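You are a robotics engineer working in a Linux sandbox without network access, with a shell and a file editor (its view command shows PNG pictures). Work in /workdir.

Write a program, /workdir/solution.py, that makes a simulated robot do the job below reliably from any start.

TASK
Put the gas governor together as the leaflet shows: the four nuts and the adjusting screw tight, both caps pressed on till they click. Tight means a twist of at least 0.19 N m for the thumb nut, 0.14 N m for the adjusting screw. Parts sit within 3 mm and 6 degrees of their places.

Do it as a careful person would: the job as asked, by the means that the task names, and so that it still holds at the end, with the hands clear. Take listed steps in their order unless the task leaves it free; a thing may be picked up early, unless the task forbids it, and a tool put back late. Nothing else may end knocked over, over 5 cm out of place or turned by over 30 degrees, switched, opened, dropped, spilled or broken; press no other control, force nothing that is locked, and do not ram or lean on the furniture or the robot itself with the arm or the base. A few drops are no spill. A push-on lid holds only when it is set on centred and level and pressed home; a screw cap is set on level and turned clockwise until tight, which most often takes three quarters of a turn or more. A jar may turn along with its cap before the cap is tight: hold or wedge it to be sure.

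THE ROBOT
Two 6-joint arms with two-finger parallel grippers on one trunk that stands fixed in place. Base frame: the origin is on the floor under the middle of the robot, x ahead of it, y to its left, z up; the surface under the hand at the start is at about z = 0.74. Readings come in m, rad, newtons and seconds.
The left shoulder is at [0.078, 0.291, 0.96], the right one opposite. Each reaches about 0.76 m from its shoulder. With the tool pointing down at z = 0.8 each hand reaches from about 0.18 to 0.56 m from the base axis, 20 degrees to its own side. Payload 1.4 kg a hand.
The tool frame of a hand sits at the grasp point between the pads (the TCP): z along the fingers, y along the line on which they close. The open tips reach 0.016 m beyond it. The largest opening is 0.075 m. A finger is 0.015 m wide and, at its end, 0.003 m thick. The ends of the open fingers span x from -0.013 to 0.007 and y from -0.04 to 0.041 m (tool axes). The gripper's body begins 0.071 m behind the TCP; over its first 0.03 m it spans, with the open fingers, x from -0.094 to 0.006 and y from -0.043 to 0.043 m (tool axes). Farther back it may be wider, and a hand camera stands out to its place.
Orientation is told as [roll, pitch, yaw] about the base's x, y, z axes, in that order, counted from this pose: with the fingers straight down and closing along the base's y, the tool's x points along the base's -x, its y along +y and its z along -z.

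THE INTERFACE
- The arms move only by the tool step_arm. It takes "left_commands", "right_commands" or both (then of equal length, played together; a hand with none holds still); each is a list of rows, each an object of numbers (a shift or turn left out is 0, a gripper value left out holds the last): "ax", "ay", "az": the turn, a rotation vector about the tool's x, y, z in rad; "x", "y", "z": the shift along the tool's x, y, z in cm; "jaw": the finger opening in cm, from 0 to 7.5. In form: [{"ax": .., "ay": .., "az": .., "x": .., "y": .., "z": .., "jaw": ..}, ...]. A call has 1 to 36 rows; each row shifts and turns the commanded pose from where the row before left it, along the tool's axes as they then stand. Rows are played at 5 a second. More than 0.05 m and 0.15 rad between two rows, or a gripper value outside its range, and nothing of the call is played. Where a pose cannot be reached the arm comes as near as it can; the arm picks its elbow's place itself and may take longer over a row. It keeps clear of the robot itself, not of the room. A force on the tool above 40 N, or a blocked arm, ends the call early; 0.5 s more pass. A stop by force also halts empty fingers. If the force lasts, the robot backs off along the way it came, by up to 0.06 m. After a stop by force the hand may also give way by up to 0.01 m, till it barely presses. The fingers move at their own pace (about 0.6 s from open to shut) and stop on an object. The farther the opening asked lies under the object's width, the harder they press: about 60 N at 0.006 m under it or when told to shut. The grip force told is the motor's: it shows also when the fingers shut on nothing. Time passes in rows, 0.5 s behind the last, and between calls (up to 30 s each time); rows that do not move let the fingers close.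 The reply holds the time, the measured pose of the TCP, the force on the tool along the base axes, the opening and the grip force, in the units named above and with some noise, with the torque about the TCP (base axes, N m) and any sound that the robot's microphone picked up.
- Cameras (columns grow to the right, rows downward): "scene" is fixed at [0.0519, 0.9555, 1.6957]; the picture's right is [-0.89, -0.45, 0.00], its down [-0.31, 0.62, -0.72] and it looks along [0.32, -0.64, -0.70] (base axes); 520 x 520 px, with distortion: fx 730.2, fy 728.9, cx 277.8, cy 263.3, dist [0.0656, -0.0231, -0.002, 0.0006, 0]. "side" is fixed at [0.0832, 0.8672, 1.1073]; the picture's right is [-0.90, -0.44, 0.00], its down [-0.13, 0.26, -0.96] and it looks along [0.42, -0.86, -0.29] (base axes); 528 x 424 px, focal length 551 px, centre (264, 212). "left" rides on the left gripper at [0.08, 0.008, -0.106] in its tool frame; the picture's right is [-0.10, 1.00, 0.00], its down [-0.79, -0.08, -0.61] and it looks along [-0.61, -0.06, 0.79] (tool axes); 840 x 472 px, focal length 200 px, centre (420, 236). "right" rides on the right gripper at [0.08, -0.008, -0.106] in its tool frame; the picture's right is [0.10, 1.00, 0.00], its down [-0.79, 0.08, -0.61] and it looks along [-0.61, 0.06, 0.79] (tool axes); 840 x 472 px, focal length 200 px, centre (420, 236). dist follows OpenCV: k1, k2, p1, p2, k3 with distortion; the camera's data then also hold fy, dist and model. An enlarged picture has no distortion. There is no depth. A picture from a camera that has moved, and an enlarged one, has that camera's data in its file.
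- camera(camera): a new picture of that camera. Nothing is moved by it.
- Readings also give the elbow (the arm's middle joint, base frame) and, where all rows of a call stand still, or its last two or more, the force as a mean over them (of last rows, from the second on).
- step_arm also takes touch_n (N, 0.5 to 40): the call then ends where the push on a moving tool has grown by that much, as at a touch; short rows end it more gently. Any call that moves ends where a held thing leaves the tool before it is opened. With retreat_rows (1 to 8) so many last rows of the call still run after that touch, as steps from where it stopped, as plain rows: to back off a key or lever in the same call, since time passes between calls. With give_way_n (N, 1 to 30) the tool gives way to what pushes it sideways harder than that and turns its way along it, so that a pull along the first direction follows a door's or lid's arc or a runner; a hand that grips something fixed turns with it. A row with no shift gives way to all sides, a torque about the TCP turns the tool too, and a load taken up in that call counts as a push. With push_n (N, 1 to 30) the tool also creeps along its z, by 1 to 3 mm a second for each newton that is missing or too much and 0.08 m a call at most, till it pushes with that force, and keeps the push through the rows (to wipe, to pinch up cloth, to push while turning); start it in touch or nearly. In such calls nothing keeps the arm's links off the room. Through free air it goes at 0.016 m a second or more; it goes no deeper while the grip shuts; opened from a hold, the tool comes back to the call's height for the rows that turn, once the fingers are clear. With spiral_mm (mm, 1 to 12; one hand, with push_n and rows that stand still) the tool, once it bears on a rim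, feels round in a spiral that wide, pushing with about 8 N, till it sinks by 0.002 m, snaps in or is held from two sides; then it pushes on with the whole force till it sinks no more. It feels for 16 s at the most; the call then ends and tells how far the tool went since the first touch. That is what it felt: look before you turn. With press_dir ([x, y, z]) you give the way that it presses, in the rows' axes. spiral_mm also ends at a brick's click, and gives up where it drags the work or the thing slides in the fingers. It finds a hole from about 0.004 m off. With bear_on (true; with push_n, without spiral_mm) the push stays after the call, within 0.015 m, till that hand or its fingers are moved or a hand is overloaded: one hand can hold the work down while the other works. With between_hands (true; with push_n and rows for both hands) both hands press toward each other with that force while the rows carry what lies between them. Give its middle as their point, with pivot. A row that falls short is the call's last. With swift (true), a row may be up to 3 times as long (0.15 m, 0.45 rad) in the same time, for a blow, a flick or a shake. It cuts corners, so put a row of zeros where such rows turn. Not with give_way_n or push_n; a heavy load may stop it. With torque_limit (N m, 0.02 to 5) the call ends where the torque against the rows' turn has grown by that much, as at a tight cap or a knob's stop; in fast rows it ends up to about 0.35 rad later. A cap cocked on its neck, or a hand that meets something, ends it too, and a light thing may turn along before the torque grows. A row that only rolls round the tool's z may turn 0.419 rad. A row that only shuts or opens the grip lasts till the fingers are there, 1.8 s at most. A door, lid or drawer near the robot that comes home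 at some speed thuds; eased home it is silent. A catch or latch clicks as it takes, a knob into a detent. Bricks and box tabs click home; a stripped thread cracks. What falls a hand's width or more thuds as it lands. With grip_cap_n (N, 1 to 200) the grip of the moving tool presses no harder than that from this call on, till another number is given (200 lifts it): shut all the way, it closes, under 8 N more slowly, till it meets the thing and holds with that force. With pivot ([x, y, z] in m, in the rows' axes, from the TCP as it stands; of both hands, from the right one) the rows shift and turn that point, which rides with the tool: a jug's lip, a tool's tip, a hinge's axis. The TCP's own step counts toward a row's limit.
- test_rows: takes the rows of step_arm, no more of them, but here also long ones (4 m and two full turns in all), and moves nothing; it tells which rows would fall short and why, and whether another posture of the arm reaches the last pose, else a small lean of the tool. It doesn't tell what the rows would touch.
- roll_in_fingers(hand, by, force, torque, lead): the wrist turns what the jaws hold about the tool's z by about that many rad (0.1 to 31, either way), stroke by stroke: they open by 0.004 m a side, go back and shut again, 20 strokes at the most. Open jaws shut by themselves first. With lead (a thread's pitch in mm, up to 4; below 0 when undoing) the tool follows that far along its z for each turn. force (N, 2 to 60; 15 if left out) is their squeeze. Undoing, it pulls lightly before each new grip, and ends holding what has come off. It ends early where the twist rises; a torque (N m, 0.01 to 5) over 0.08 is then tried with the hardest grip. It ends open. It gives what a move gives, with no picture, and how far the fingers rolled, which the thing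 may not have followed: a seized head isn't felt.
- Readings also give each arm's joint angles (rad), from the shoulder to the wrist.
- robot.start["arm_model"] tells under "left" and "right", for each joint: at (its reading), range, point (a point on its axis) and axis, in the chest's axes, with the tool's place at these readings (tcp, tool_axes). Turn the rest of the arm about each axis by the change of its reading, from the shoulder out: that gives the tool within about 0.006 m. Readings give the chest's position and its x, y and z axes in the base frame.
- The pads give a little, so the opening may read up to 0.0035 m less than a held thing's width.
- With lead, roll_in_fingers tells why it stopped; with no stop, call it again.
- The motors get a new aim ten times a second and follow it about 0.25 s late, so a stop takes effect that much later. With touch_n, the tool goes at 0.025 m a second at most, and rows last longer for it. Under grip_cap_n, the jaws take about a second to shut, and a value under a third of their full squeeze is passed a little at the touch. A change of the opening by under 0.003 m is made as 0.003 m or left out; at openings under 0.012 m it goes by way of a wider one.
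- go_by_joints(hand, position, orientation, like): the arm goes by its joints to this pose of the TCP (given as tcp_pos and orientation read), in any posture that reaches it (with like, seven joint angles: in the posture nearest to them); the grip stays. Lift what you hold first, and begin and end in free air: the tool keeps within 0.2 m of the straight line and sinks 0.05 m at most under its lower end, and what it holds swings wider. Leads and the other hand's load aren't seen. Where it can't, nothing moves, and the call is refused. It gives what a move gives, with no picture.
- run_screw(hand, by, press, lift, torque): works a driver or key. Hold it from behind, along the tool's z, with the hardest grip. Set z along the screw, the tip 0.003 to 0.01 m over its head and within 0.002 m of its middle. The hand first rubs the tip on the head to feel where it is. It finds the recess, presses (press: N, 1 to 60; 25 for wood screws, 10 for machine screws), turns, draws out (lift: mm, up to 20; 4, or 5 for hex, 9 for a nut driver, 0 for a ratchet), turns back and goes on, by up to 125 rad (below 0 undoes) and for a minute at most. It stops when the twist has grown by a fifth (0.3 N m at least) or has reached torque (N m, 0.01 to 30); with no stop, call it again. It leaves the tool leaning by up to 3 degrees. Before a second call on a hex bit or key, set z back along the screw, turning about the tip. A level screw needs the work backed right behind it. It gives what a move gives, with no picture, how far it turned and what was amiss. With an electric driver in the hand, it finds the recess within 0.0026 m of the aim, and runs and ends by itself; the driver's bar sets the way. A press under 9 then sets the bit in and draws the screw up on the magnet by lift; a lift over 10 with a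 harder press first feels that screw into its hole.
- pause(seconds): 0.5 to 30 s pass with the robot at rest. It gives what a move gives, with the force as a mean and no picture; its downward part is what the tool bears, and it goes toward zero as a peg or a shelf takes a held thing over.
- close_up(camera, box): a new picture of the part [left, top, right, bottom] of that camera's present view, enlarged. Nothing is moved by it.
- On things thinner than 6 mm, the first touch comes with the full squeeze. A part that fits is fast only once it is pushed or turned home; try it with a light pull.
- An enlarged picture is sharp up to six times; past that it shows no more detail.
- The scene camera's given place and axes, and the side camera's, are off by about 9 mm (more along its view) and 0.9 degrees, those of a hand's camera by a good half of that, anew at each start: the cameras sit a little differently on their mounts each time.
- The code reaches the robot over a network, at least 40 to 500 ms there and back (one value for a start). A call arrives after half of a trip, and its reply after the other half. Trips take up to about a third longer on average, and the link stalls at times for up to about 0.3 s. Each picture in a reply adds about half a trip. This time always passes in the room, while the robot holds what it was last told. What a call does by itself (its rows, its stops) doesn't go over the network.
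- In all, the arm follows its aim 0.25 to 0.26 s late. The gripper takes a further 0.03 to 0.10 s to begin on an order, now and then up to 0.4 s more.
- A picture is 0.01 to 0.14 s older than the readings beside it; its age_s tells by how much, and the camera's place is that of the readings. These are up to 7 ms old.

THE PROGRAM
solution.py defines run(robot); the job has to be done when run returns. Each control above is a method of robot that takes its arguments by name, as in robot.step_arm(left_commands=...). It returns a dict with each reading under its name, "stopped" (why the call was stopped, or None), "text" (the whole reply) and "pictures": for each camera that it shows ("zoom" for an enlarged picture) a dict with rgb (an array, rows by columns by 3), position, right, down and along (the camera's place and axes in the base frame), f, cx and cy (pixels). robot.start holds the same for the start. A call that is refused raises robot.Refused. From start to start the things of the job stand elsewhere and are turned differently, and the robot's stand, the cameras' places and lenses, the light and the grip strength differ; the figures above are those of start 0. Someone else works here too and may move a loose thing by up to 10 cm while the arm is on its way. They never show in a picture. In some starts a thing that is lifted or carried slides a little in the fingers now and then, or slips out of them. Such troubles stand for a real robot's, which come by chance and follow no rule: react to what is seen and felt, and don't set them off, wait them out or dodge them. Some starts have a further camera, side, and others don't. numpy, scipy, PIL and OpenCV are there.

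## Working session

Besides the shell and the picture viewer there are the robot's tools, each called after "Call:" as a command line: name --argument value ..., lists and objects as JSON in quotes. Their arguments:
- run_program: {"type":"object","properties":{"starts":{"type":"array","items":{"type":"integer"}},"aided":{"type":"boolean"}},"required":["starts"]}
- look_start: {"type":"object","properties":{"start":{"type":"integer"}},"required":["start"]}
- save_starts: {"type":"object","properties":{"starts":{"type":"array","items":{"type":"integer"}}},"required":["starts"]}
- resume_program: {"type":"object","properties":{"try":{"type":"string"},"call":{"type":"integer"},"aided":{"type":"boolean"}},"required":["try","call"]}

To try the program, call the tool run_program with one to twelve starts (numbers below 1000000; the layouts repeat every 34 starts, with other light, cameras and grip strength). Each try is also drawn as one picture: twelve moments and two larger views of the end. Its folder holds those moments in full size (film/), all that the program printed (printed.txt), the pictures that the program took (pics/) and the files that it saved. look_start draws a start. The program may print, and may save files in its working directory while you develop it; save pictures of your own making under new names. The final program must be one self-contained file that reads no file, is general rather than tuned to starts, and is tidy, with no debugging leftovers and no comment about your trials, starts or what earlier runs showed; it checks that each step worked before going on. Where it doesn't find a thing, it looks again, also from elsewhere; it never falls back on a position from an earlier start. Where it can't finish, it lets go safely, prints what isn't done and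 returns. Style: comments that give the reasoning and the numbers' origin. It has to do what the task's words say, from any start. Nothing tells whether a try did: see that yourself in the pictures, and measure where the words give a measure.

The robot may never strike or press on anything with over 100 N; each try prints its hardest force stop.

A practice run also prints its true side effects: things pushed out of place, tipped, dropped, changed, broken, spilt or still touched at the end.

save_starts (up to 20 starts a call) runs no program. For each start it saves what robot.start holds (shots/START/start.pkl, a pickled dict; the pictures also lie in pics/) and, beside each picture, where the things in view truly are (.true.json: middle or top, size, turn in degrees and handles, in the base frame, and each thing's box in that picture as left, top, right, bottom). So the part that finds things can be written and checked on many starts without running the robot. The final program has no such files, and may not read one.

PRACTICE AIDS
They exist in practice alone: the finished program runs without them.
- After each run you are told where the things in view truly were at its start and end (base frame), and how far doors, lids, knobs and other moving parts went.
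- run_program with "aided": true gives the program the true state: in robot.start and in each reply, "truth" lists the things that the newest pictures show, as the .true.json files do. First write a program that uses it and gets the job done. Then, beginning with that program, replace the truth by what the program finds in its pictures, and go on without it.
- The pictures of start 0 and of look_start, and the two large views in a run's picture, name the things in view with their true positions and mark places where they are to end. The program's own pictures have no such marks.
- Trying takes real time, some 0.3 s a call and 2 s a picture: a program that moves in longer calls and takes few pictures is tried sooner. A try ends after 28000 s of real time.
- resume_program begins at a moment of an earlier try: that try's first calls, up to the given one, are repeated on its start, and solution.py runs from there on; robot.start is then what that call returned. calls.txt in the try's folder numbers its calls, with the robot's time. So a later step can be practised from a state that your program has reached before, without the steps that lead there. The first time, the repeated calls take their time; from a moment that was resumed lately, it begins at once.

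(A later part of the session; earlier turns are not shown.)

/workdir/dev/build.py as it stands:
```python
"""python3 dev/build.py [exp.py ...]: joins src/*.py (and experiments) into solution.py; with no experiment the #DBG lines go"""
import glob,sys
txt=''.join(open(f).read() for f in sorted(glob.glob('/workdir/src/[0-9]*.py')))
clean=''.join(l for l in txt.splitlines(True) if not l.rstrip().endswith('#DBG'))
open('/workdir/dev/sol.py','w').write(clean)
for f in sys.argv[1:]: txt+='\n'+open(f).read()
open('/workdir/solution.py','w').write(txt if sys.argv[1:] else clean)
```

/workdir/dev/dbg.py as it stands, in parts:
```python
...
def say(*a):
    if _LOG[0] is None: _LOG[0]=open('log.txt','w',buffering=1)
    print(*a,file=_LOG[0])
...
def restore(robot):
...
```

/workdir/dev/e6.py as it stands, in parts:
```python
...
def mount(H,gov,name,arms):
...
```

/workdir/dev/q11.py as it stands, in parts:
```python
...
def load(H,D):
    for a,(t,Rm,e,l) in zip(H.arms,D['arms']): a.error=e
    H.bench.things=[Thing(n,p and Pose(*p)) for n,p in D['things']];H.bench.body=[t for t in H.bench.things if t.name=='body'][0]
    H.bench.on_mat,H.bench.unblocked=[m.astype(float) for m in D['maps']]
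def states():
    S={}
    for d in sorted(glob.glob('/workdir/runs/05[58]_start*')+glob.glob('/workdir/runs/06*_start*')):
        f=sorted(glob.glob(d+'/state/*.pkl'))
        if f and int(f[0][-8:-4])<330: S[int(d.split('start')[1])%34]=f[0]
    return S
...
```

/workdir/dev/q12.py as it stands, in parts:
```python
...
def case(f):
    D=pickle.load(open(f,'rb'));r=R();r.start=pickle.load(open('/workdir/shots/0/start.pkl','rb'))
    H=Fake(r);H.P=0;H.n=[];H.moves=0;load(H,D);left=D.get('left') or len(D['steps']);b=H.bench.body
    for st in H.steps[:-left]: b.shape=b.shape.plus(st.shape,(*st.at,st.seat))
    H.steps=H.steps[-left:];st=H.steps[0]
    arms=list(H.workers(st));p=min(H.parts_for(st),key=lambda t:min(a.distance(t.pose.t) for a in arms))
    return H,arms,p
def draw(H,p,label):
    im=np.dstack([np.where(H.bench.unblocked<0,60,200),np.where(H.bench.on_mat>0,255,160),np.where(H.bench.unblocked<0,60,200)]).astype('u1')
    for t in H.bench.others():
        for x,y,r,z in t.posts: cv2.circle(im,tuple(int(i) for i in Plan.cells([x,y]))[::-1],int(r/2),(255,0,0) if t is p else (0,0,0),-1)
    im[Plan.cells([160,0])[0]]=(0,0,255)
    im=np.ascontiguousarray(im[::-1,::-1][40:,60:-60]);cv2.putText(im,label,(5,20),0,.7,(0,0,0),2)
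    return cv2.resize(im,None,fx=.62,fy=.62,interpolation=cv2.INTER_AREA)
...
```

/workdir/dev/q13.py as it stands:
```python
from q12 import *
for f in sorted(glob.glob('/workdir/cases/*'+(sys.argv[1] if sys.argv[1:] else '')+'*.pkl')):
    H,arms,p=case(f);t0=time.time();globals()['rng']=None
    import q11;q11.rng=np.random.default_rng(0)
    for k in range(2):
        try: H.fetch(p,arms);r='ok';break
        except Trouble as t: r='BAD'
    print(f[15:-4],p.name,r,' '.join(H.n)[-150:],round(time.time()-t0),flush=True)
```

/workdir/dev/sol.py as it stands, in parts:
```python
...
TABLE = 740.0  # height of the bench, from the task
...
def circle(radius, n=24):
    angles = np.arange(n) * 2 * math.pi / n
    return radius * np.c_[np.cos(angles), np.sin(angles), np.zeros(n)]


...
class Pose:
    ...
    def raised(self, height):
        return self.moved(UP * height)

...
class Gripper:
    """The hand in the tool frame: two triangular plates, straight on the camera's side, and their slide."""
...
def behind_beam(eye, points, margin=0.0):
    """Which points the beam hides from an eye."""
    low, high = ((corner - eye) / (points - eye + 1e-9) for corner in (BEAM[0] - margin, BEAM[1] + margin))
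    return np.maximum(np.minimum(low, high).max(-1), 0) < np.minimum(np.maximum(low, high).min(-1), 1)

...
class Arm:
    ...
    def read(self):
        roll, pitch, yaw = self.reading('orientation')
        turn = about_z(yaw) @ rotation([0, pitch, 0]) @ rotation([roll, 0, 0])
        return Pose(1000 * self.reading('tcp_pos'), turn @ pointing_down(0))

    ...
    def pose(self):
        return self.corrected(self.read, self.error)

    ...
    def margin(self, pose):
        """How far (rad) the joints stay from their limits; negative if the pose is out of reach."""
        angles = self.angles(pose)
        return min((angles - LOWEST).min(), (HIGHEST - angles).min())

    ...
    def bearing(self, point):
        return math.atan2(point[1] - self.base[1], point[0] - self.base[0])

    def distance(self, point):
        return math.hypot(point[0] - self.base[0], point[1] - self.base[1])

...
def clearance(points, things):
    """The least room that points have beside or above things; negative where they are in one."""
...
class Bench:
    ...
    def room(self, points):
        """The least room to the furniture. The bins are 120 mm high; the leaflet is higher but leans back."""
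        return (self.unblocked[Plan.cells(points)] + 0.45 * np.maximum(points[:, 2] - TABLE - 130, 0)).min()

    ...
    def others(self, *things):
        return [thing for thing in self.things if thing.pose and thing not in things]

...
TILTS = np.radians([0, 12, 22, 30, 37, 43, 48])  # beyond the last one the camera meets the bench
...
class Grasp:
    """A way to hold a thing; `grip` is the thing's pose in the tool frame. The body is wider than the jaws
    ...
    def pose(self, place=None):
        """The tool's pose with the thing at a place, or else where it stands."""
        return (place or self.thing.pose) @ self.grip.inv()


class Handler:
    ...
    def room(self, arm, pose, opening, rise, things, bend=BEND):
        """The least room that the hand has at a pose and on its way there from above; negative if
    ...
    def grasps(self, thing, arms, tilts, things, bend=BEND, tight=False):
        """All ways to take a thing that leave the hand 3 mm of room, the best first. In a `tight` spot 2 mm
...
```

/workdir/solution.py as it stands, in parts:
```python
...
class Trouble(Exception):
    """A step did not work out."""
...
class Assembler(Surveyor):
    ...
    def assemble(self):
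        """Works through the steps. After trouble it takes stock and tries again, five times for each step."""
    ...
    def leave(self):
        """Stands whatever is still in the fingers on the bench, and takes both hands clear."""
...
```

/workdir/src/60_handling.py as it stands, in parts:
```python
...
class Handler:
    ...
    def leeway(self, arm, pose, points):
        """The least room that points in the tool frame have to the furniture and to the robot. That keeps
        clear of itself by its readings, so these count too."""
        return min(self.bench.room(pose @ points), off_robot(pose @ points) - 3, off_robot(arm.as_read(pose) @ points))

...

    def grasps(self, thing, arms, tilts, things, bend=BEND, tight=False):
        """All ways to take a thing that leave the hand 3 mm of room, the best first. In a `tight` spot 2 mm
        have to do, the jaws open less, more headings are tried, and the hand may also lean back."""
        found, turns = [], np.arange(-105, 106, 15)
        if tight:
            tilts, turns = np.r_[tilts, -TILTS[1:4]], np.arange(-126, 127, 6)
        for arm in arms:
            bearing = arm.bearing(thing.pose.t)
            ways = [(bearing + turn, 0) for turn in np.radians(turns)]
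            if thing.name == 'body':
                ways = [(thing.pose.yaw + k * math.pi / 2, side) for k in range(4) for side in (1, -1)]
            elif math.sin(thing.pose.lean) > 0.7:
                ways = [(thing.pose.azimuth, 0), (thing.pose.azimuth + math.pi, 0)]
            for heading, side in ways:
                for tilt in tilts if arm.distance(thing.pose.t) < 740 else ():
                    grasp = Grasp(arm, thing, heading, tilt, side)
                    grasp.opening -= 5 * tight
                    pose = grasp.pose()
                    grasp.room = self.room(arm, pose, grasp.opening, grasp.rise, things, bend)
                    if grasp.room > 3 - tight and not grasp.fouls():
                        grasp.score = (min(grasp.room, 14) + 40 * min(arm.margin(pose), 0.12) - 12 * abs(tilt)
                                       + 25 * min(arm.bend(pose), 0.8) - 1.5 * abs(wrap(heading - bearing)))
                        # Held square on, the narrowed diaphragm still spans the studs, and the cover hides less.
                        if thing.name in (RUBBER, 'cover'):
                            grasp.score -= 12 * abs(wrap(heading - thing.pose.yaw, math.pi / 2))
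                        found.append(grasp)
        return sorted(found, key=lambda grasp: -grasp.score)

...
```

```bash
cd /workdir && cp -r src /tmp/src_066 && cd dev && (time python3 q13.py) > /tmp/q13_before.txt 2>&1 & cd /workdir; cat dev/q11.py dev/q12.py; ls cases | wc -l; sleep 200; cat /tmp/q13_before.txt
```

```text
"""offline planner under random moves and drops: q11.py PART(0|1) SEED [P]"""
from sol import *
import sol,pickle,glob,sys,json,time,re,copy
np.set_printoptions(precision=0,suppress=True,linewidth=170)
class R: pass
def load(H,D):
    for a,(t,Rm,e,l) in zip(H.arms,D['arms']): a.error=e
    H.bench.things=[Thing(n,p and Pose(*p)) for n,p in D['things']];H.bench.body=[t for t in H.bench.things if t.name=='body'][0]
    H.bench.on_mat,H.bench.unblocked=[m.astype(float) for m in D['maps']]
def states():
    S={}
    for d in sorted(glob.glob('/workdir/runs/05[58]_start*')+glob.glob('/workdir/runs/06*_start*')):
        f=sorted(glob.glob(d+'/state/*.pkl'))
        if f and int(f[0][-8:-4])<330: S[int(d.split('start')[1])%34]=f[0]
    return S
class Fake(Assembler):
    P=0.3
    def fits(self,thing,pose):
        t=Thing(thing.name,pose);p=t.posts
        if (self.bench.on_mat[Plan.cells(p)]-p[:,2]).min()<8: return False
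        o=np.vstack([x.posts for x in self.bench.others(thing)]+[np.zeros(4)])
        return (np.linalg.norm(p[:,None,:2]-o[:,:2],axis=2)-p[:,None,2]-o[:,2]).min()>8
    def disturb(self,t):
        if self.moves<1 and rng.random()<self.P:
            for _ in range(20):
                p=t.pose.moved(rng.uniform(30,100)*about_z(rng.uniform(0,6.3))[:,0])
                if self.fits(t,p): t.pose=p;self.moves+=1;self.n.append('MOVED');raise Trouble('moved')
    def pick(self,g):
        self.disturb(g.thing)
        g.arm.grasp=g;self.bench.things.remove(g.thing);self.n.append(g.thing.name[:3]+g.arm.name[0].upper()+('%d'%round(math.degrees(g.tilt)) if g.tilt else ''))
    def set_down(self,arm,place):
        t=arm.held;end=t.settled(place.moved([*rng.normal(0,1.5,2),0]))
        self.bench.things.append(t);arm.grasp=None
        if self.moves<1 and rng.random()<self.P/2:
            k=rng.random();p=standing(t.pose.t*k+end.t*(1-k),end.yaw+k*wrap(t.pose.yaw-end.yaw))
            if len(t.leans)>1 and rng.random()<0.3: p=standing(p.t,rng.uniform(0,6.28))@t.shape.leaning(rng.choice(t.leans[1:]))
            if self.fits(t,p): t.pose=p;self.moves+=1;self.n.append('DROP%d'%math.degrees(p.lean));raise Trouble('moved')
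        t.pose=end;self.n[-1]+='>%d,%d'%tuple(end.t[:2])
    def push(self,arm,thing,start,way,*a):
        self.n.append('push');thing.pose=thing.pose.moved(way)
if __name__=='__main__':
  part,seed=int(sys.argv[1]),int(sys.argv[2]);n=bad=0;T0=time.time();picks=0
  for s,f in sorted(states().items())[part::2]:
    rng=np.random.default_rng(100*seed+s)
    r=R();r.start=pickle.load(open('/workdir/shots/0/start.pkl','rb'))
    H=Fake(r);load(H,pickle.load(open(f,'rb')));b=H.bench.body;H.P=float(sys.argv[3]) if sys.argv[3:] else .6
    while H.steps:
        st=H.steps[0];H.n=[];H.moves=0;why=None
        for tries in range(3):
            try:
                for _ in range(10 if b.shape is SHAPES['body'] else 0):
                    if H.suits(b.pose,2) or not H.arrange(): break
                arms=list(H.workers(st))
                p=min(H.parts_for(st),key=lambda t:min(a.distance(t.pose.t) for a in arms))
                a=H.fetch(p,arms);a.grasp=None;why=None;break
            except Trouble as t:
                if str(t)!='moved': why=str(t)
        n+=H.moves;picks+=len(H.n)
        if why:
            bad+=1;p=min(H.parts_for(st),key=lambda t:min(a.distance(t.pose.t) for a in H.arms)) if 'no hand' in why else p
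            print(s,seed,why[:22],p.pose.t[:2],round(math.degrees(p.pose.lean)),'body',b.pose.t[:2],round(math.degrees(b.pose.yaw)),[a.name[0] for a in arms],'|',' '.join(H.n)[-110:],flush=True)
            pickle.dump(dict(arms=[(0,0,a.error,0) for a in H.arms],things=[(t.name,t.pose and (t.pose.t,t.pose.R)) for t in H.bench.things],maps=(H.bench.on_mat.astype('f2'),H.bench.unblocked.astype('f2')),left=len(H.steps)),open(f'/tmp/case_{s}_{seed}_{len(H.steps)}.pkl','wb'))
            H.bench.things.remove(p)
        b.shape=b.shape.plus(st.shape,(*st.at,st.seat));H.steps=H.steps[1:]
  print('disturbances',n,'bad',bad,'picks',picks,'time',round(time.time()-T0))
from q11 import *
from PIL import Image
def case(f):
    D=pickle.load(open(f,'rb'));r=R();r.start=pickle.load(open('/workdir/shots/0/start.pkl','rb'))
    H=Fake(r);H.P=0;H.n=[];H.moves=0;load(H,D);left=D.get('left') or len(D['steps']);b=H.bench.body
    for st in H.steps[:-left]: b.shape=b.shape.plus(st.shape,(*st.at,st.seat))
    H.steps=H.steps[-left:];st=H.steps[0]
    arms=list(H.workers(st));p=min(H.parts_for(st),key=lambda t:min(a.distance(t.pose.t) for a in arms))
    return H,arms,p
def draw(H,p,label):
    im=np.dstack([np.where(H.bench.unblocked<0,60,200),np.where(H.bench.on_mat>0,255,160),np.where(H.bench.unblocked<0,60,200)]).astype('u1')
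    for t in H.bench.others():
        for x,y,r,z in t.posts: cv2.circle(im,tuple(int(i) for i in Plan.cells([x,y]))[::-1],int(r/2),(255,0,0) if t is p else (0,0,0),-1)
    im[Plan.cells([160,0])[0]]=(0,0,255)
    im=np.ascontiguousarray(im[::-1,::-1][40:,60:-60]);cv2.putText(im,label,(5,20),0,.7,(0,0,0),2)
    return cv2.resize(im,None,fx=.62,fy=.62,interpolation=cv2.INTER_AREA)
if __name__=='__main__':
    ims=[]
    for f in sorted(glob.glob('/workdir/cases/*.pkl')):
        H,arms,p=case(f);ims.append(draw(H,p,f[15:-4]+' '+p.name+' '+''.join(a.name[0] for a in arms)))
        best=[]
        for arm in H.arms:
            for h in np.radians(np.arange(-130,131,6.5)):
                for tilt in np.radians([-31,-22,-12,0,12,22,30,37,43,48,52]):
                    if arm.distance(p.pose.t)>780: continue
                    g=Grasp(arm,p,arm.bearing(p.pose.t)+h,tilt)
                    best.append((H.room(arm,g.pose(),g.width+7,g.rise,H.bench.others(p),0),arm.name[0],round(math.degrees(h)),round(math.degrees(tilt))))
        best.sort(reverse=True)
        print(f[15:-4],p.name,p.pose.t[:2],[(round(b[0],1),*b[1:]) for b in best[:3]],sum(b[0]>1 for b in best),flush=True)
    while len(ims)%4: ims.append(ims[0]*0)
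    Image.fromarray(np.vstack([np.hstack(ims[i:i+4]) for i in range(0,len(ims),4)])).save('/tmp/cases.png')
15
case_0_5_5 thumb nut ok thuL48>469,265 thuL 0
case_11_2_2 test point cap ok tesR-12>409,-109 tesR 4
case_12_5_7 thumb nut ok thuR-22>244,70 thuL 3
case_13_5_1 dust cap ok dusR-30>364,10 dusL 0
case_14_3_5 thumb nut BAD  0
case_14_4_6 thumb nut BAD  0
case_1_1_4 thumb nut BAD  1
case_3_1_3 adjusting screw ok adjL48>259,-94 adjR 1
case_3_4_7 thumb nut ok thuR-22>244,-4 thuL 3
case_3_5_9 spring button ok sprL 0
case_4_5_5 thumb nut ok thuL48>469,400 thuL 0
case_6_3_4 thumb nut BAD  1
real_104 filter ring ok filR37>319,-169 filR 1
real_114 diaphragm ok diaL>439,70 thuR>470,-198 sprL>363,159 diaL>274,83 diaR 3

real	0m22.922s
user	0m21.696s
sys	0m0.316s
```

```bash
cd /workdir && (cd dev; time python3 q11.py 0 7 > /tmp/q11_b0.txt 2>&1) & cd /workdir; (cd dev; python3 q11.py 1 7 > /tmp/q11_b1.txt 2>&1); wait; cat /tmp/q11_b0.txt /tmp/q11_b1.txt
```

```text
6 7 the test point cap cou [647.  19.] 0 body [348. -19.] 0 ['l', 'r'] | 
14 7 the thumb nut could no [696. -53.] 0 body [397. 460.] 25 ['l'] | 
16 7 the spring could not b [696.  17.] 0 body [ 443. -248.] 8 ['r'] | MOVED
28 7 the valve spindle coul [547.  44.] 105 body [ 325. -247.] -93 ['r'] | valL30 DROP105
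disturbances 137 bad 4 picks 438 time 209
disturbances 146 bad 0 picks 456 time 224
real	3m30.862s
user	3m23.861s
sys	0m0.387s
```

```bash
cd /workdir/dev && (python3 q11.py 0 7 0 > /tmp/q11_p0.txt 2>&1 &  python3 q11.py 1 7 0 > /tmp/q11_p1.txt 2>&1; wait); cat /tmp/q11_p0.txt /tmp/q11_p1.txt; python3 - <<'E'
from q11 import *
S=states();print(sorted(S))
for s in (6,14,16):
    D=pickle.load(open(S[s],'rb'));print(S[s],[(n[:6],np.round(p[0][:2]).tolist()) for n,p in D['things'] if p])
E
```

```text
6 7 the test point cap cou [647.  19.] 0 body [348. -19.] 0 ['l', 'r'] | 
disturbances 0 bad 1 picks 296 time 98
disturbances 0 bad 0 picks 307 time 117
[0, 1, 2, 3, 4, 5, 6, 7, 8, 9, 10, 11, 12, 13, 14, 15, 16, 17, 18, 19, 20, 21, 22, 23, 24, 25, 26, 27, 28, 29, 30, 31]
/workdir/runs/062_start142/state/0194.pkl [('body', [508.0, 137.0]), ('filter', [564.0, 263.0]), ('valve ', [536.0, 339.0]), ('diaphr', [352.0, 219.0]), ('spring', [436.0, 382.0]), ('spring', [471.0, 307.0]), ('cover', [503.0, -148.0]), ('thumb ', [541.0, 21.0]), ('thumb ', [409.0, -39.0]), ('thumb ', [681.0, -62.0]), ('thumb ', [577.0, -266.0]), ('adjust', [664.0, -66.0]), ('dust c', [492.0, -321.0]), ('test p', [647.0, 19.0])]
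/workdir/runs/062_start150/state/0197.pkl [('body', [602.0, 124.0]), ('filter', [382.0, 339.0]), ('valve ', [499.0, 295.0]), ('diaphr', [421.0, -57.0]), ('spring', [437.0, 182.0]), ('spring', [535.0, -18.0]), ('cover', [576.0, -168.0]), ('thumb ', [445.0, 39.0]), ('thumb ', [663.0, -58.0]), ('thumb ', [442.0, -293.0]), ('thumb ', [718.0, -311.0]), ('adjust', [381.0, -248.0]), ('dust c', [556.0, -337.0]), ('test p', [340.0, 97.0])]
/workdir/runs/062_start152/state/0200.pkl [('body', [576.0, -29.0]), ('filter', [555.0, 186.0]), ('valve ', [444.0, 172.0]), ('diaphr', [381.0, 9.0]), ('spring', [659.0, 78.0]), ('spring', [589.0, 83.0]), ('cover', [538.0, -213.0]), ('thumb ', [324.0, -196.0]), ('thumb ', [338.0, -145.0]), ('thumb ', [398.0, -142.0]), ('thumb ', [410.0, -87.0]), ('adjust', [621.0, -300.0]), ('dust c', [447.0, -382.0]), ('test p', [528.0, 138.0])]
```

```bash
cd /workdir/dev && grep -n "shift\|site\|STEP\|TROUBLE\|DONE" ../runs/062_start142/log.txt | cut -c1-150; diff /tmp/src_063/60_handling.py ../src/60_handling.py | head -120; ls /tmp/case_6_7*
```

```text
32:site [360.00   4.00 740.00] 0 left 0 35 ['thumb nut']
33:shift thumb nut [408.92 -39.08] [290.00  85.00] 0 0 right 0
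43:site [348.00 -20.00 740.00] 0 left 0 35 []
55:STEP filter ring 282.9
81:STEP valve spindle 334.8
123:STEP diaphragm 409.6
152:STEP spring 506.5
177:STEP spring button 554.7
203:STEP cover 608.9
256:STEP thumb nut 696.2
292:STEP thumb nut 904.5
293:shift thumb nut [541.05  21.17] [440.00 115.00] 0 0 left 22
341:STEP thumb nut 1142.6
379:STEP thumb nut 1344.0
380:shift thumb nut [680.51 -61.91] [ 455.00 -155.00] 0 0 right 48
383:TROUBLE the thumb nut is not where it was 1356.6
387:STEP thumb nut 1418.8
388:shift thumb nut [628.00  64.67] [290.00  70.00] 0 0 left 37
435:STEP adjusting screw 1641.3
436:shift adjusting screw [664.26 -66.17] [ 455.00 -155.00] 0 0 right 48
477:STEP test point cap 1799.0
478:shift test point cap [647.06  19.14] [440.00 115.00] 0 0 left 48
516:STEP dust cap 1907.8
550:DONE 1983.8 real 2483
25d24
< BEAM = 172.0  # the beam that carries the arms ends just short of this x
107,108c106,107
<     def above(self, arm, pose):
<         """The pose lifted until the fingers and their load clear everything on the bench."""
---
>     def above(self, arm, pose, extra=0.0):
>         """The pose lifted until the fingers and their load clear all parts on the bench."""
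114c113,131
<         return arm.drawn_in(pose.raised(max(0.0, self.bench.ceiling() - lowest)))
---
>         return arm.drawn_in(pose.raised(max(0.0, self.bench.ceiling() + extra - lowest)))
> 
>     def leeway(self, arm, pose, points):
>         """The least room that points in the tool frame have to the furniture and to the robot. That keeps
>         clear of itself by its readings, so these count too."""
>         return min(self.bench.room(pose @ points), off_robot(pose @ points) - 3, off_robot(arm.as_read(pose) @ points))
> 
>     def across(self, arm, goal):
>         """The ends of the way to above a goal: so high that it is nowhere tight, or no more so than they are."""
>         points = Gripper(arm.opening if arm.grasp else 75).hull()
>         if arm.grasp:
>             points = np.vstack([points, arm.grasp.grip @ arm.held.shape.blocks()[0]])
>         for extra in range(0, 200, 20):
>             start, end = self.above(arm, arm.pose, extra), self.above(arm, goal, extra)
>             rooms = [self.leeway(arm, pose, points) for pose in [start] + arm.between(start, end, 15)]
>             if min(rooms) >= min(rooms[0], rooms[-1], 12) - 3:
>                 break
>         if extra: say('  over', extra, start.t, end.t, np.array([rooms[0], min(rooms), rooms[-1]]))  #DBG
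>         return [start, end]
121c138
<         for leg, pose in enumerate([self.above(arm, arm.pose), self.above(arm, goal), goal]):
---
>         for leg, pose in enumerate(self.across(arm, goal) + [goal]):
143,144c160,162
<         return min(clearance(path, things), rear[:, 2].min() - TABLE, points[:, 0].min() - BEAM,
<                    self.bench.room(points))
---
>         # The camera has to see over half of what lies round the fingertips, and all of it is best.
>         hidden = behind_beam(hover @ arm.mount.t, pose.t + circle(12)).mean()
>         return min(clearance(path, things), rear[:, 2].min() - TABLE, self.leeway(arm, pose, hull), 40 - 80 * hidden)
184a203,218
>     def match(self, view, thing, lean, spot, reach):
>         """The best fit of a thing that rests near a spot with this lean, at any turn."""
>         shape, others = thing.shape, [(other.shape, other.pose) for other in self.bench.others(thing)]
>         pose, ranges = standing(spot) @ shape.leaning(lean), (0.96, 0.98, 1, 1.02, 1.04)
>         sigmas = shape.doubts(pose, 7, 0.008)
>         if not lean:
>             yaws = shape.yaws(min(shape.symmetry, math.pi) / 2, 0.08)
>             return locate(view, shape, pose, reach, sigmas, others, yaws, ranges, level=True)
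>         # A gleaming stem passes for a rim seen edge on, so each eighth of the turn gets its own fit.
>         sectors = [yaws for yaws in np.array_split(shape.yaws(math.pi, 0.08, lean), 8) if len(yaws)]
>         fit = max((locate(view, shape, pose, reach + shape.height / 4, sigmas, others, yaws, ranges, level=True)
>                    for yaws in sectors), key=lambda fit: fit.support)
>         # Such a plain outline is also found on the leaflet and on other parts, but not with mat all round.
>         fit.support *= allowance(pose) * (mat_round(view, shape, fit.pose) > 0.78)
>         return fit
> 
287c321
<         grasp, thing = arm.grasp, arm.held
---
>         grasp, thing, toppled = arm.grasp, arm.held, arm.held.toppled
297a332,339
>         # Which end of a lying part is which shows poorly, so it may now be standing on its head.
>         if toppled and not thing.toppled and thing.leans[-1] > 3:
>             view = arm.look(thing.pose @ [0, 0, thing.shape.height / 2], thing.shape.size + 20)
>             fit = max((self.match(view, thing, lean, thing.pose.t, 8) for lean in (0, math.pi)),
>                       key=lambda fit: fit.merit)
>             log('righted', thing.name, fit, math.degrees(fit.pose.lean), view, [(thing.shape, fit.pose)])  #DBG
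>             if fit.pose.lean > 1:
>                 thing.pose = thing.settled(fit.pose)
/tmp/case_6_7_2.pkl
```

```bash
cd /workdir/dev && cat > /tmp/t1.py <<'E'
from q12 import *
H,arms,p=case('/tmp/case_6_7_2.pkl')
print([(t.name[:5],t.pose.t[:2]) for t in H.bench.others()])
for arm in H.arms:
    print(arm.name,arm.distance(p.pose.t))
    for h in np.radians([-45,-30,-15,0,15,30,45]):
        for tilt in TILTS[3:]:
            g=Grasp(arm,p,arm.bearing(p.pose.t)+h,tilt);pose=g.pose();hover=pose.raised(g.rise)
            hull=Gripper(g.opening).hull();pts=pose@hull
            if min(arm.margin(pose),arm.margin(hover))>0: print(round(math.degrees(h)),round(math.degrees(tilt)),'m %.2f'%min(arm.margin(pose),arm.margin(hover)),'room %.1f'%H.room(arm,pose,g.opening,g.rise,H.bench.others(p),0),'furn %.1f'%H.bench.room(pts),'things %.1f'%clearance(pts,H.bench.others(p)),'table %.1f'%(pts[hull[:,2]<-40,2].min()-TABLE))
g=H.grasps(p,H.arms,TILTS,H.bench.others(p),0.0);print(len(g))
Image.fromarray(draw(H,p,'x')).resize((1000,600)).save('/tmp/c.png')
E
PYTHONPATH=. python3 /tmp/t1.py
```

```text
Traceback (most recent call last):
  File "/tmp/t1.py", line 1, in <module>
    from q12 import *
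  File "/workdir/dev/q12.py", line 1, in <module>
    from q11 import *
  File "/workdir/dev/q11.py", line 2, in <module>
    from sol import *
  File "/workdir/dev/sol.py", line 18, in <module>
    import cv2
ModuleNotFoundError: No module named 'cv2'
```

```bash
cd /workdir/dev && cp /tmp/t1.py t1.py && python3 t1.py
```

```text
[('dust ', array([ 492., -321.])), ('test ', array([647.,  19.])), ('body', array([348., -19.]))]
left 650.7870985355221
-30 43 m 0.05 room -12.0 furn -12.0 things 40.0 table 28.6
-30 48 m 0.31 room -11.7 furn -11.7 things 40.0 table 16.1
-15 43 m 0.30 room -8.2 furn -8.2 things 40.0 table 28.6
-15 48 m 0.50 room -10.0 furn -10.0 things 40.0 table 16.1
0 43 m 0.36 room -12.8 furn -12.8 things 40.0 table 28.6
0 48 m 0.56 room -12.2 furn -12.2 things 40.0 table 16.1
15 43 m 0.31 room -7.2 furn -7.2 things 40.0 table 28.6
15 48 m 0.51 room -8.5 furn -8.5 things 40.0 table 16.1
30 43 m 0.09 room -8.9 furn -8.9 things 40.0 table 28.6
30 48 m 0.34 room -10.8 furn -10.8 things 40.0 table 16.1
right 668.1990675600363
-30 48 m 0.05 room -10.0 furn -10.0 things 40.0 table 16.1
-15 43 m 0.00 room -100.0 furn -10.8 things 40.0 table 28.6
-15 48 m 0.31 room -12.2 furn -12.2 things 40.0 table 16.1
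0 43 m 0.11 room -10.0 furn -10.0 things 40.0 table 28.6
0 48 m 0.38 room -6.6 furn -6.6 things 40.0 table 16.1
15 43 m 0.02 room -100.0 furn -6.3 things 40.0 table 28.6
15 48 m 0.32 room -5.7 furn -5.7 things 40.0 table 16.1
30 48 m 0.07 room -4.0 furn -4.0 things 40.0 table 16.1
0
```

View /tmp/c.png

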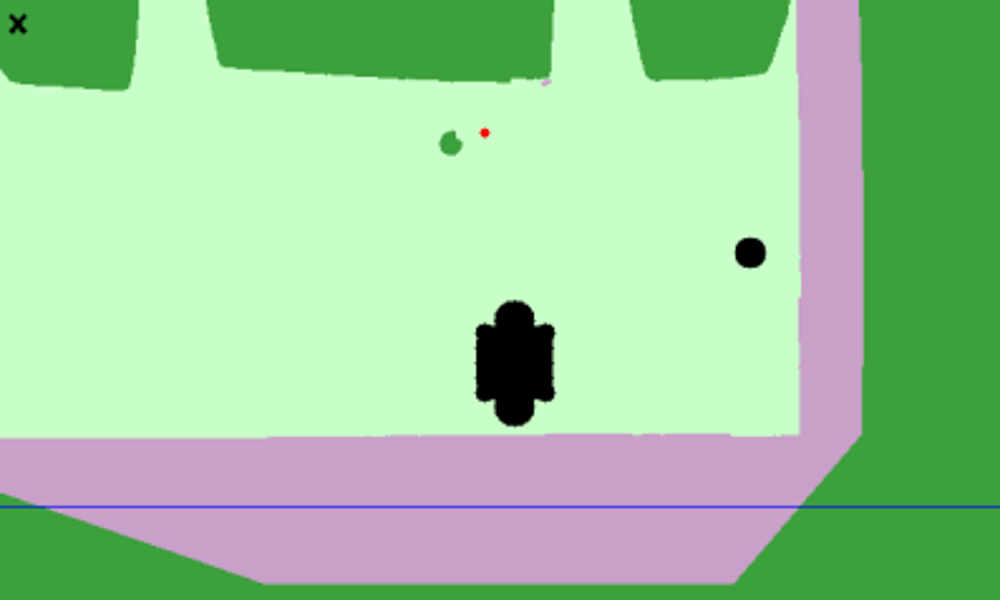

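```bash
cd /workdir && ls dev tools; sed -n 1,31p runs/062_start142/log.txt | cut -c1-150 | tail -18
```

```text
dev:
__pycache__
_state.py
b1.py
b2.py
b3.py
base.py
build.py
dbg.py
e1.py
e10.py
e11.py
e12.py
e13.py
e14.py
e15.py
e16.py
e17.py
e18.py
e19.py
e2.py
e20.py
e21.py
e3.py
e4.py
e5.py
e6.py
e7.py
e8.py
e9.py
edge0.py
m1.pkl
m1.py
m2.pkl
m2.py
m3.py
m4.py
m5.py
main.py
maps.py
plan_view.py
q1.py
q10.py
q11.py
q12.py
q13.py
q2.py
q3.py
q4.py
q5.py
q6.py
q7.py
q8.py
q9.py
resume.py
sol.py
t1.py
t2.py
t3.py
t4.py
t5.py
t6.py
t6b.py
u1.py
u2.py
u2b.py
u3.py
u4.py
u5.py

tools:
dia.py
dump.py
mont.py
moves.py
post.py
rep.py
sum.sh
#14 calibrate right 0.60/501 [-1.35  2.02  0.66]
#15 calibrate right 0.61/523 [ 1.01 -0.91 -0.38]
quarters [10.96  7.96  8.79  7.95]
#16 examine diaphragm 0.68/351 [352.04 219.27 739.59   0.17   0.39   0.68]
#17 examine cover 0.74/419 [ 503.31 -147.52  743.82    0.37    0.42    0.74]
#18 examine dust cap 0.73/164 [ 491.95 -320.53  742.29    0.65    0.15    0.73]
#19 examine thumb nut 0.61/156 [ 576.54 -265.56  742.29    0.49    0.33    0.61]
#20 examine adjusting screw 0.75/179 [664.26 -66.17 741.84   0.52   0.46   0.75]
#21 examine thumb nut 0.61/45 [680.51 -61.91 739.44   0.04   0.55   0.61]
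#22 examine thumb nut 0.61/156 [408.92 -39.08 741.67   0.38   0.30   0.61]
#23 examine test point cap 0.66/80 [647.06  19.14 737.87   0.52   0.18   0.66]
#24 examine thumb nut 0.66/157 [541.05  21.17 739.82   0.18   0.41   0.66]
#25 examine thumb nut 0.66/157 [627.23  63.04 739.17   0.13   0.42   0.66]
#26 examine filter ring 0.84/168 [563.75 263.38 738.29   0.37   0.21   0.84]
#27 examine spring button 0.64/131 [471.37 307.17 738.57   0.20   0.40   0.64]
#28 examine valve spindle 0.70/177 [536.09 338.93 740.14   0.50   0.40   0.70]
#29 examine spring 0.69/135 [436.42 381.82 741.86   0.61   0.34   0.69]
surveyed 194.5 [('body', [508.0, 137.0]), ('filter ring', [564.0, 263.0]), ('valve spindle', [536.0, 339.0]), ('diaphragm', [352.0, 219.0]), ('spring'
```

```bash
cd /workdir && python3 - <<'E'
p='src/60_handling.py';s=open(p).read()
old=s[s.index("        # The camera has to see over half of what lies round the fingertips"):s.index("    def grasps(self")]
new='''        # The camera has to see over half of what lies round the fingertips, and all of it is best. With the
        # hand tilted by 20 degrees or more, it is so low that not only the beam gets in the way.
        eye = hover @ arm.mount.t
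        sight = 40 - 80 * behind_beam(eye, pose.t + circle(12)).mean()
        if pose.lean < 2.8:
            sight = min(sight, 3 + clearance(np.linspace(pose @ [0, 0, Gripper.TIP - 5], eye, 24), things))
        return min(clearance(path, things), rear[:, 2].min() - TABLE, self.leeway(arm, pose, hull), sight)

'''
open(p,'w').write(s.replace(old,new))
E
python3 dev/build.py dev/dbg.py dev/main.py; cd dev; python3 q13.py; (python3 q11.py 0 7 > /tmp/q11_a0.txt 2>&1 &  python3 q11.py 1 7 > /tmp/q11_a1.txt 2>&1; wait); cat /tmp/q11_a0.txt /tmp/q11_a1.txt
```

```text
case_0_5_5 thumb nut ok thuL48>469,265 thuL 0
case_11_2_2 test point cap ok tesR-12>409,-109 tesR 3
case_12_5_7 thumb nut ok thuR-22>244,70 thuL 2
case_13_5_1 dust cap ok dusR-30>364,10 dusL 0
case_14_3_5 thumb nut BAD  0
case_14_4_6 thumb nut BAD  0
case_1_1_4 thumb nut BAD  0
case_3_1_3 adjusting screw ok adjL48>259,-94 adjR 0
case_3_4_7 thumb nut ok thuR-22>244,-4 thuL 2
case_3_5_9 spring button ok sprL 0
case_4_5_5 thumb nut ok thuL48>469,400 thuL 0
case_6_3_4 thumb nut BAD  1
real_104 filter ring ok filR37>319,-169 filR 1
real_114 diaphragm ok diaL>439,70 thuR>470,-198 sprL>363,159 diaL>274,83 diaR 2
6 7 the test point cap cou [647.  19.] 0 body [348. -19.] 0 ['l', 'r'] | 
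14 7 the thumb nut could no [696. -53.] 0 body [397. 460.] 25 ['l'] | 
16 7 the spring could not b [696.  17.] 0 body [ 443. -248.] 8 ['r'] | MOVED
28 7 the valve spindle coul [547.  44.] 105 body [ 325. -247.] -93 ['r'] | valL30 DROP105
disturbances 138 bad 4 picks 439 time 158
disturbances 146 bad 0 picks 456 time 175
```

```bash
cd /workdir && grep -n "STEP\|TROUBLE\|FAILED\|surveyed" runs/063_start30/log.txt | cut -c1-140 | tail -22; ls runs/063_start30/state | tail -8; cat dev/resume.py dev/e19.py
```

```text
457:surveyed 1906.0 [('thumb nut', [548.0, -136.0]), ('adjusting screw', [466.0, -71.0]), ('test point cap', [293.0, 110.0]), ('body', [396.
459:surveyed 1963.9 [('thumb nut', [548.0, -136.0]), ('adjusting screw', [466.0, -71.0]), ('test point cap', [293.0, 110.0]), ('body', [396.
461:surveyed 2020.0 [('thumb nut', [548.0, -136.0]), ('adjusting screw', [466.0, -71.0]), ('test point cap', [293.0, 110.0]), ('body', [396.
462:STEP thumb nut 2020.0
629:TROUBLE the thumb nut does not go in 2351.1
631:surveyed 2405.9 [('adjusting screw', [466.0, -71.0]), ('test point cap', [293.0, 110.0]), ('body', [396.0, 221.0]), ('dust cap', [350.0,
633:surveyed 2463.3 [('adjusting screw', [466.0, -71.0]), ('test point cap', [293.0, 110.0]), ('body', [396.0, 221.0]), ('dust cap', [350.0,
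635:surveyed 2519.4 [('adjusting screw', [466.0, -71.0]), ('test point cap', [293.0, 110.0]), ('body', [396.0, 221.0]), ('dust cap', [350.0,
640:STEP thumb nut 2538.1
799:TROUBLE the thumb nut does not go in 2835.4
801:surveyed 2888.7 [('adjusting screw', [466.0, -71.0]), ('test point cap', [293.0, 110.0]), ('body', [396.0, 222.0]), ('dust cap', [350.0,
804:surveyed 2954.1 [('adjusting screw', [466.0, -71.0]), ('test point cap', [293.0, 110.0]), ('body', [396.0, 222.0]), ('dust cap', [350.0,
806:surveyed 3009.8 [('adjusting screw', [466.0, -71.0]), ('test point cap', [293.0, 110.0]), ('body', [396.0, 222.0]), ('dust cap', [350.0,
811:STEP thumb nut 3028.4
969:TROUBLE the thumb nut does not go in 3323.0
972:TROUBLE the thumb nut is not in the fingers 3352.1
975:surveyed 3411.5 [('adjusting screw', [466.0, -71.0]), ('test point cap', [293.0, 110.0]), ('body', [396.0, 221.0]), ('dust cap', [350.0,
977:surveyed 3465.2 [('adjusting screw', [466.0, -71.0]), ('test point cap', [293.0, 110.0]), ('body', [396.0, 221.0]), ('dust cap', [350.0,
980:surveyed 3526.2 [('adjusting screw', [466.0, -71.0]), ('test point cap', [293.0, 110.0]), ('body', [396.0, 221.0]), ('dust cap', [350.0,
981:STEP thumb nut 3526.2
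1162:TROUBLE the thumb nut does not go in 3895.5
1163:FAILED Trouble('the thumb nut does not go in') 3895.5 real 3996
1227.pkl
1311.pkl
1567.pkl
1791.pkl
2020.pkl
2538.pkl
3028.pkl
3526.pkl
"""python3 dev/resume.py RUN:TIME|STEP ... : writes dev/_state.py from the dumps, prints the call numbers"""
import sys,re,pickle,zlib,base64,glob,numpy as np
S={}
for a in sys.argv[1:]:
    run,t=a.split(':')
    if not t.isdigit(): t=[float(l.split()[-1]) for l in open(f'/workdir/runs/{run}/log.txt') if l.startswith('STEP '+t)][0]
    f=min(glob.glob(f'/workdir/runs/{run}/state/*.pkl'),key=lambda f:abs(int(f[-8:-4])-float(t)))
    D=pickle.load(open(f,'rb'));D['maps']=[np.clip(m[::3,::3]/2,-120,120).astype('i1') for m in D['maps']]
    calls=[l.split() for l in open(f'/workdir/runs/{run}/calls.txt') if re.match(r'\s*\d+ ',l)]
    print(run,[' '.join(c) for c in calls if abs(float(c[1])-D['t'])<0.7],D['t'],len(D['steps']))
    S[D['t']]=base64.b64encode(zlib.compress(pickle.dumps(D)))
open('/workdir/dev/_state.py','w').write('STATES=%r\n'%S)
def span(tip,tilt):
    up=np.linspace(0,46,200);pads=5*math.cos(tilt)+6*abs(math.sin(tilt))
    P=np.vstack([np.c_[0*up+6,0*up,5-up],np.c_[-np.interp(up,*Gripper.BACK),0*up,5-up],np.c_[np.linspace(-6.5,6,30),np.zeros(30),np.full(30,5)]])@pointing_down(0,tilt).T
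    x=P[P[:,2]+tip+pads<=38,0];return x.min(),x.max()
def deep(arm,body,heading,tilt,side,tip,off=0):
    g=Grasp(arm,body,heading,tilt,side);a,b=span(tip,tilt);chord=math.sqrt(19**2-((b-a)/2)**2)
    g.width+=16.2-chord;g.opening=g.width+12;g.rise+=27-tip
    pads=5*math.cos(tilt)+6*abs(math.sin(tilt))
    spot=body.pose@[0,0,tip+pads]+about_z(heading)@[off-(a+b)/2,side*(chord+g.width/2),0]
    axes=pointing_down(heading,tilt);g.grip=Pose(spot-axes@[0,0,11],axes).inv()@body.pose
    say('DEEP',tip,off,round(math.degrees(tilt)),'span %.1f %.1f chord %.1f width %.1f'%(a,b,chord,g.width))
    return g
def run(robot):
    H=restore(robot);b=H.bench.body
    g0=[g for g in H.grasps(b,H.arms,TILTS,H.bench.others(b),0.0)]
    say([(g.arm.name[0],round(math.degrees(g.tilt)),round(g.width),round(math.degrees(heading_of(g.pose()))),round(g.score)) for g in g0])
    g0=[g for g in g0 if g.arm.name=='left' and g.width<40][0]
    rel=heading_of(g0.pose())-b.pose.yaw;side=np.sign((about_z(-heading_of(g0.pose()))@(g0.pose().t-b.pose.t))[1]);home=b.pose
    for tip,off in ((21,0),(23,0),(19,0),(21,0),(27,0),(21,0)):
        try:
            g=deep(g0.arm,b,b.pose.yaw+rel,g0.tilt,side,tip,off);arm=g.arm
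            H.pick(g)
            for k in range(3):
                H.move(arm,arm.pose.moved([-15,0,12]));H.move(arm,arm.pose.moved([15,0,-12]));H.link.call('pause',seconds=4);H.inspect(arm)
            arm.settle(g.pose(home).raised(6),1.5);H.lower(arm,g.pose(home).raised(-12),9)
            b.pose=b.settled(arm.pose@g.grip);H.bench.things.append(b);H.release(arm);H.observe(arm,b)
        except Trouble as t:
            say('TROUBLE',t)
            arm.jaws(50);H.move(arm,arm.drawn_in(arm.pose.raised(50)));b.pose=home;H.observe(arm,b,30)
```

```bash
cd /workdir && sed -n 425,462p runs/063_start30/log.txt | cut -c1-170; python3 dev/resume.py 063_start30:2020
```

```text
#192 observe body 0.50/857 [-0.18 -0.74  0.14  0.04]
twists [0.00 0.08 0.11 0.15 0.23 0.26 0.35]
#193 observe body 0.51/918 [ 0.53 -1.48 -0.12  0.19]
#194 sight thumb nut 0.75/154 [-38.83 -39.75  53.59  54.00   0.34]
STEP thumb nut 1791.5
#195 observe thumb nut 0.76/156 [-1.18 -4.48  4.64  0.00]
#196 observe thumb nut 0.72/156 [-0.71 -0.85  0.50  0.00]
t1809 l lower p [379.05 -67.96 767.26] F [-1.50  2.60  0.40] w35.7 g0 
t1810 l lower p [378.86 -68.66 765.85] F [ 1.10 -3.10 -1.00] w35.7 g0 
t1815 l shut p [378.15 -67.06 764.07] F [-2.50  2.30  0.50] w22.8 g31 
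#197 inspect thumb nut 0.63/120 [-0.79 -0.56  6.72 -1.68 -0.01  0.00]
#198 inspect thumb nut 0.74/123 [ 0.34 -0.19  1.45  1.26 -0.41  0.01]
#199 observe body 0.58/956 [-1.00  1.14 -0.59 -0.45]
#200 inspect thumb nut 0.74/123 [-0.18 -0.14  0.19  0.50 -0.22  0.01]
#201 observe body 0.55/774 [-0.05  0.09 -0.58  0.05]
  sink [-0.50 -0.37 18.14] [ 1.60  1.30 -0.40] 
  sink [-0.17 -0.01 16.30] [-1.90 -0.70 -0.20] 
  sink [ 0.13 -0.01 14.12] [-2.30  0.10 -0.50] 
  sink [ 0.02 -0.50 12.22] [-1.40 -0.40 -0.30] 
  sink [ 0.33 -0.01 11.62] [0.00 0.40 1.40] 
  sink [0.14 0.19 9.43] [-0.20 -0.30 -0.20] 
  sink [-0.06  0.09  6.97] [ 0.70 -0.80 -1.70] 
  STOP t1846 stopped in row 1 (left hand): the held thing left the tool; the commanded pose is now the measured one
  sink [-0.26 -0.01  6.68] [-1.60  0.60  0.60] !
  sink [-0.26 -0.11  5.18] [-0.70  0.30  1.60] 
  sink [-0.78 -0.48  3.45] [2.00 0.50 1.50] 
  sink [-0.85 -0.41  3.40] [-0.10  0.20  2.70] !
  sink [-0.77 -0.19  2.97] [-0.70 -0.30  5.20] 
  sink [-0.77 -0.39  3.36] [-0.80  0.10  1.70] !
ends thumb nut [-0.77 -0.39  1.36] [0 0]
TROUBLE the thumb nut is not in the fingers 1852.0
#202 examine dust cap 0.13/158 [738.78 -39.71 740.74   0.10   0.11   0.13]
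surveyed 1906.0 [('thumb nut', [548.0, -136.0]), ('adjusting screw', [466.0, -71.0]), ('test point cap', [293.0, 110.0]), ('body', [396.0, 222.0]), ('dust cap', [350.0, 5
#203 examine thumb nut 0.13/149 [734.70 -20.52 740.09   0.04   0.12   0.13]
surveyed 1963.9 [('thumb nut', [548.0, -136.0]), ('adjusting screw', [466.0, -71.0]), ('test point cap', [293.0, 110.0]), ('body', [396.0, 222.0]), ('dust cap', [350.0, 5
#204 examine thumb nut 0.04/138 [217.36 380.65 752.68  90.01   0.03   0.04]
surveyed 2020.0 [('thumb nut', [548.0, -136.0]), ('adjusting screw', [466.0, -71.0]), ('test point cap', [293.0, 110.0]), ('body', [396.0, 222.0]), ('dust cap', [350.0, 5
STEP thumb nut 2020.0
063_start30 ['1468 2020.0 s pause', '1469 2020.1 s close_up'] 2020.0 5
```

```bash
cd /workdir && cat > dev/e22.py <<'E'
def run(robot):
    t0=_time.time()
    if robot.start['time_s']>10:
        H=restore(robot);do=H.do
        def once(step):
            H.do=do;raise Trouble('test')
        H.do=once
    else: H=Assembler(robot)
    try: H.assemble();say('DONE',H.link.reply['time_s'],'real',round(_time.time()-t0))
    except Exception as e:
        say('FAILED',repr(e),H.link.reply['time_s'],'real',round(_time.time()-t0));say(_tb.format_exc()[-900:])
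    H.leave()
E
python3 dev/build.py dev/_state.py dev/dbg.py dev/e22.py; python3 -c "import ast;ast.parse(open('solution.py').read())"
```

```text
(no output)
```

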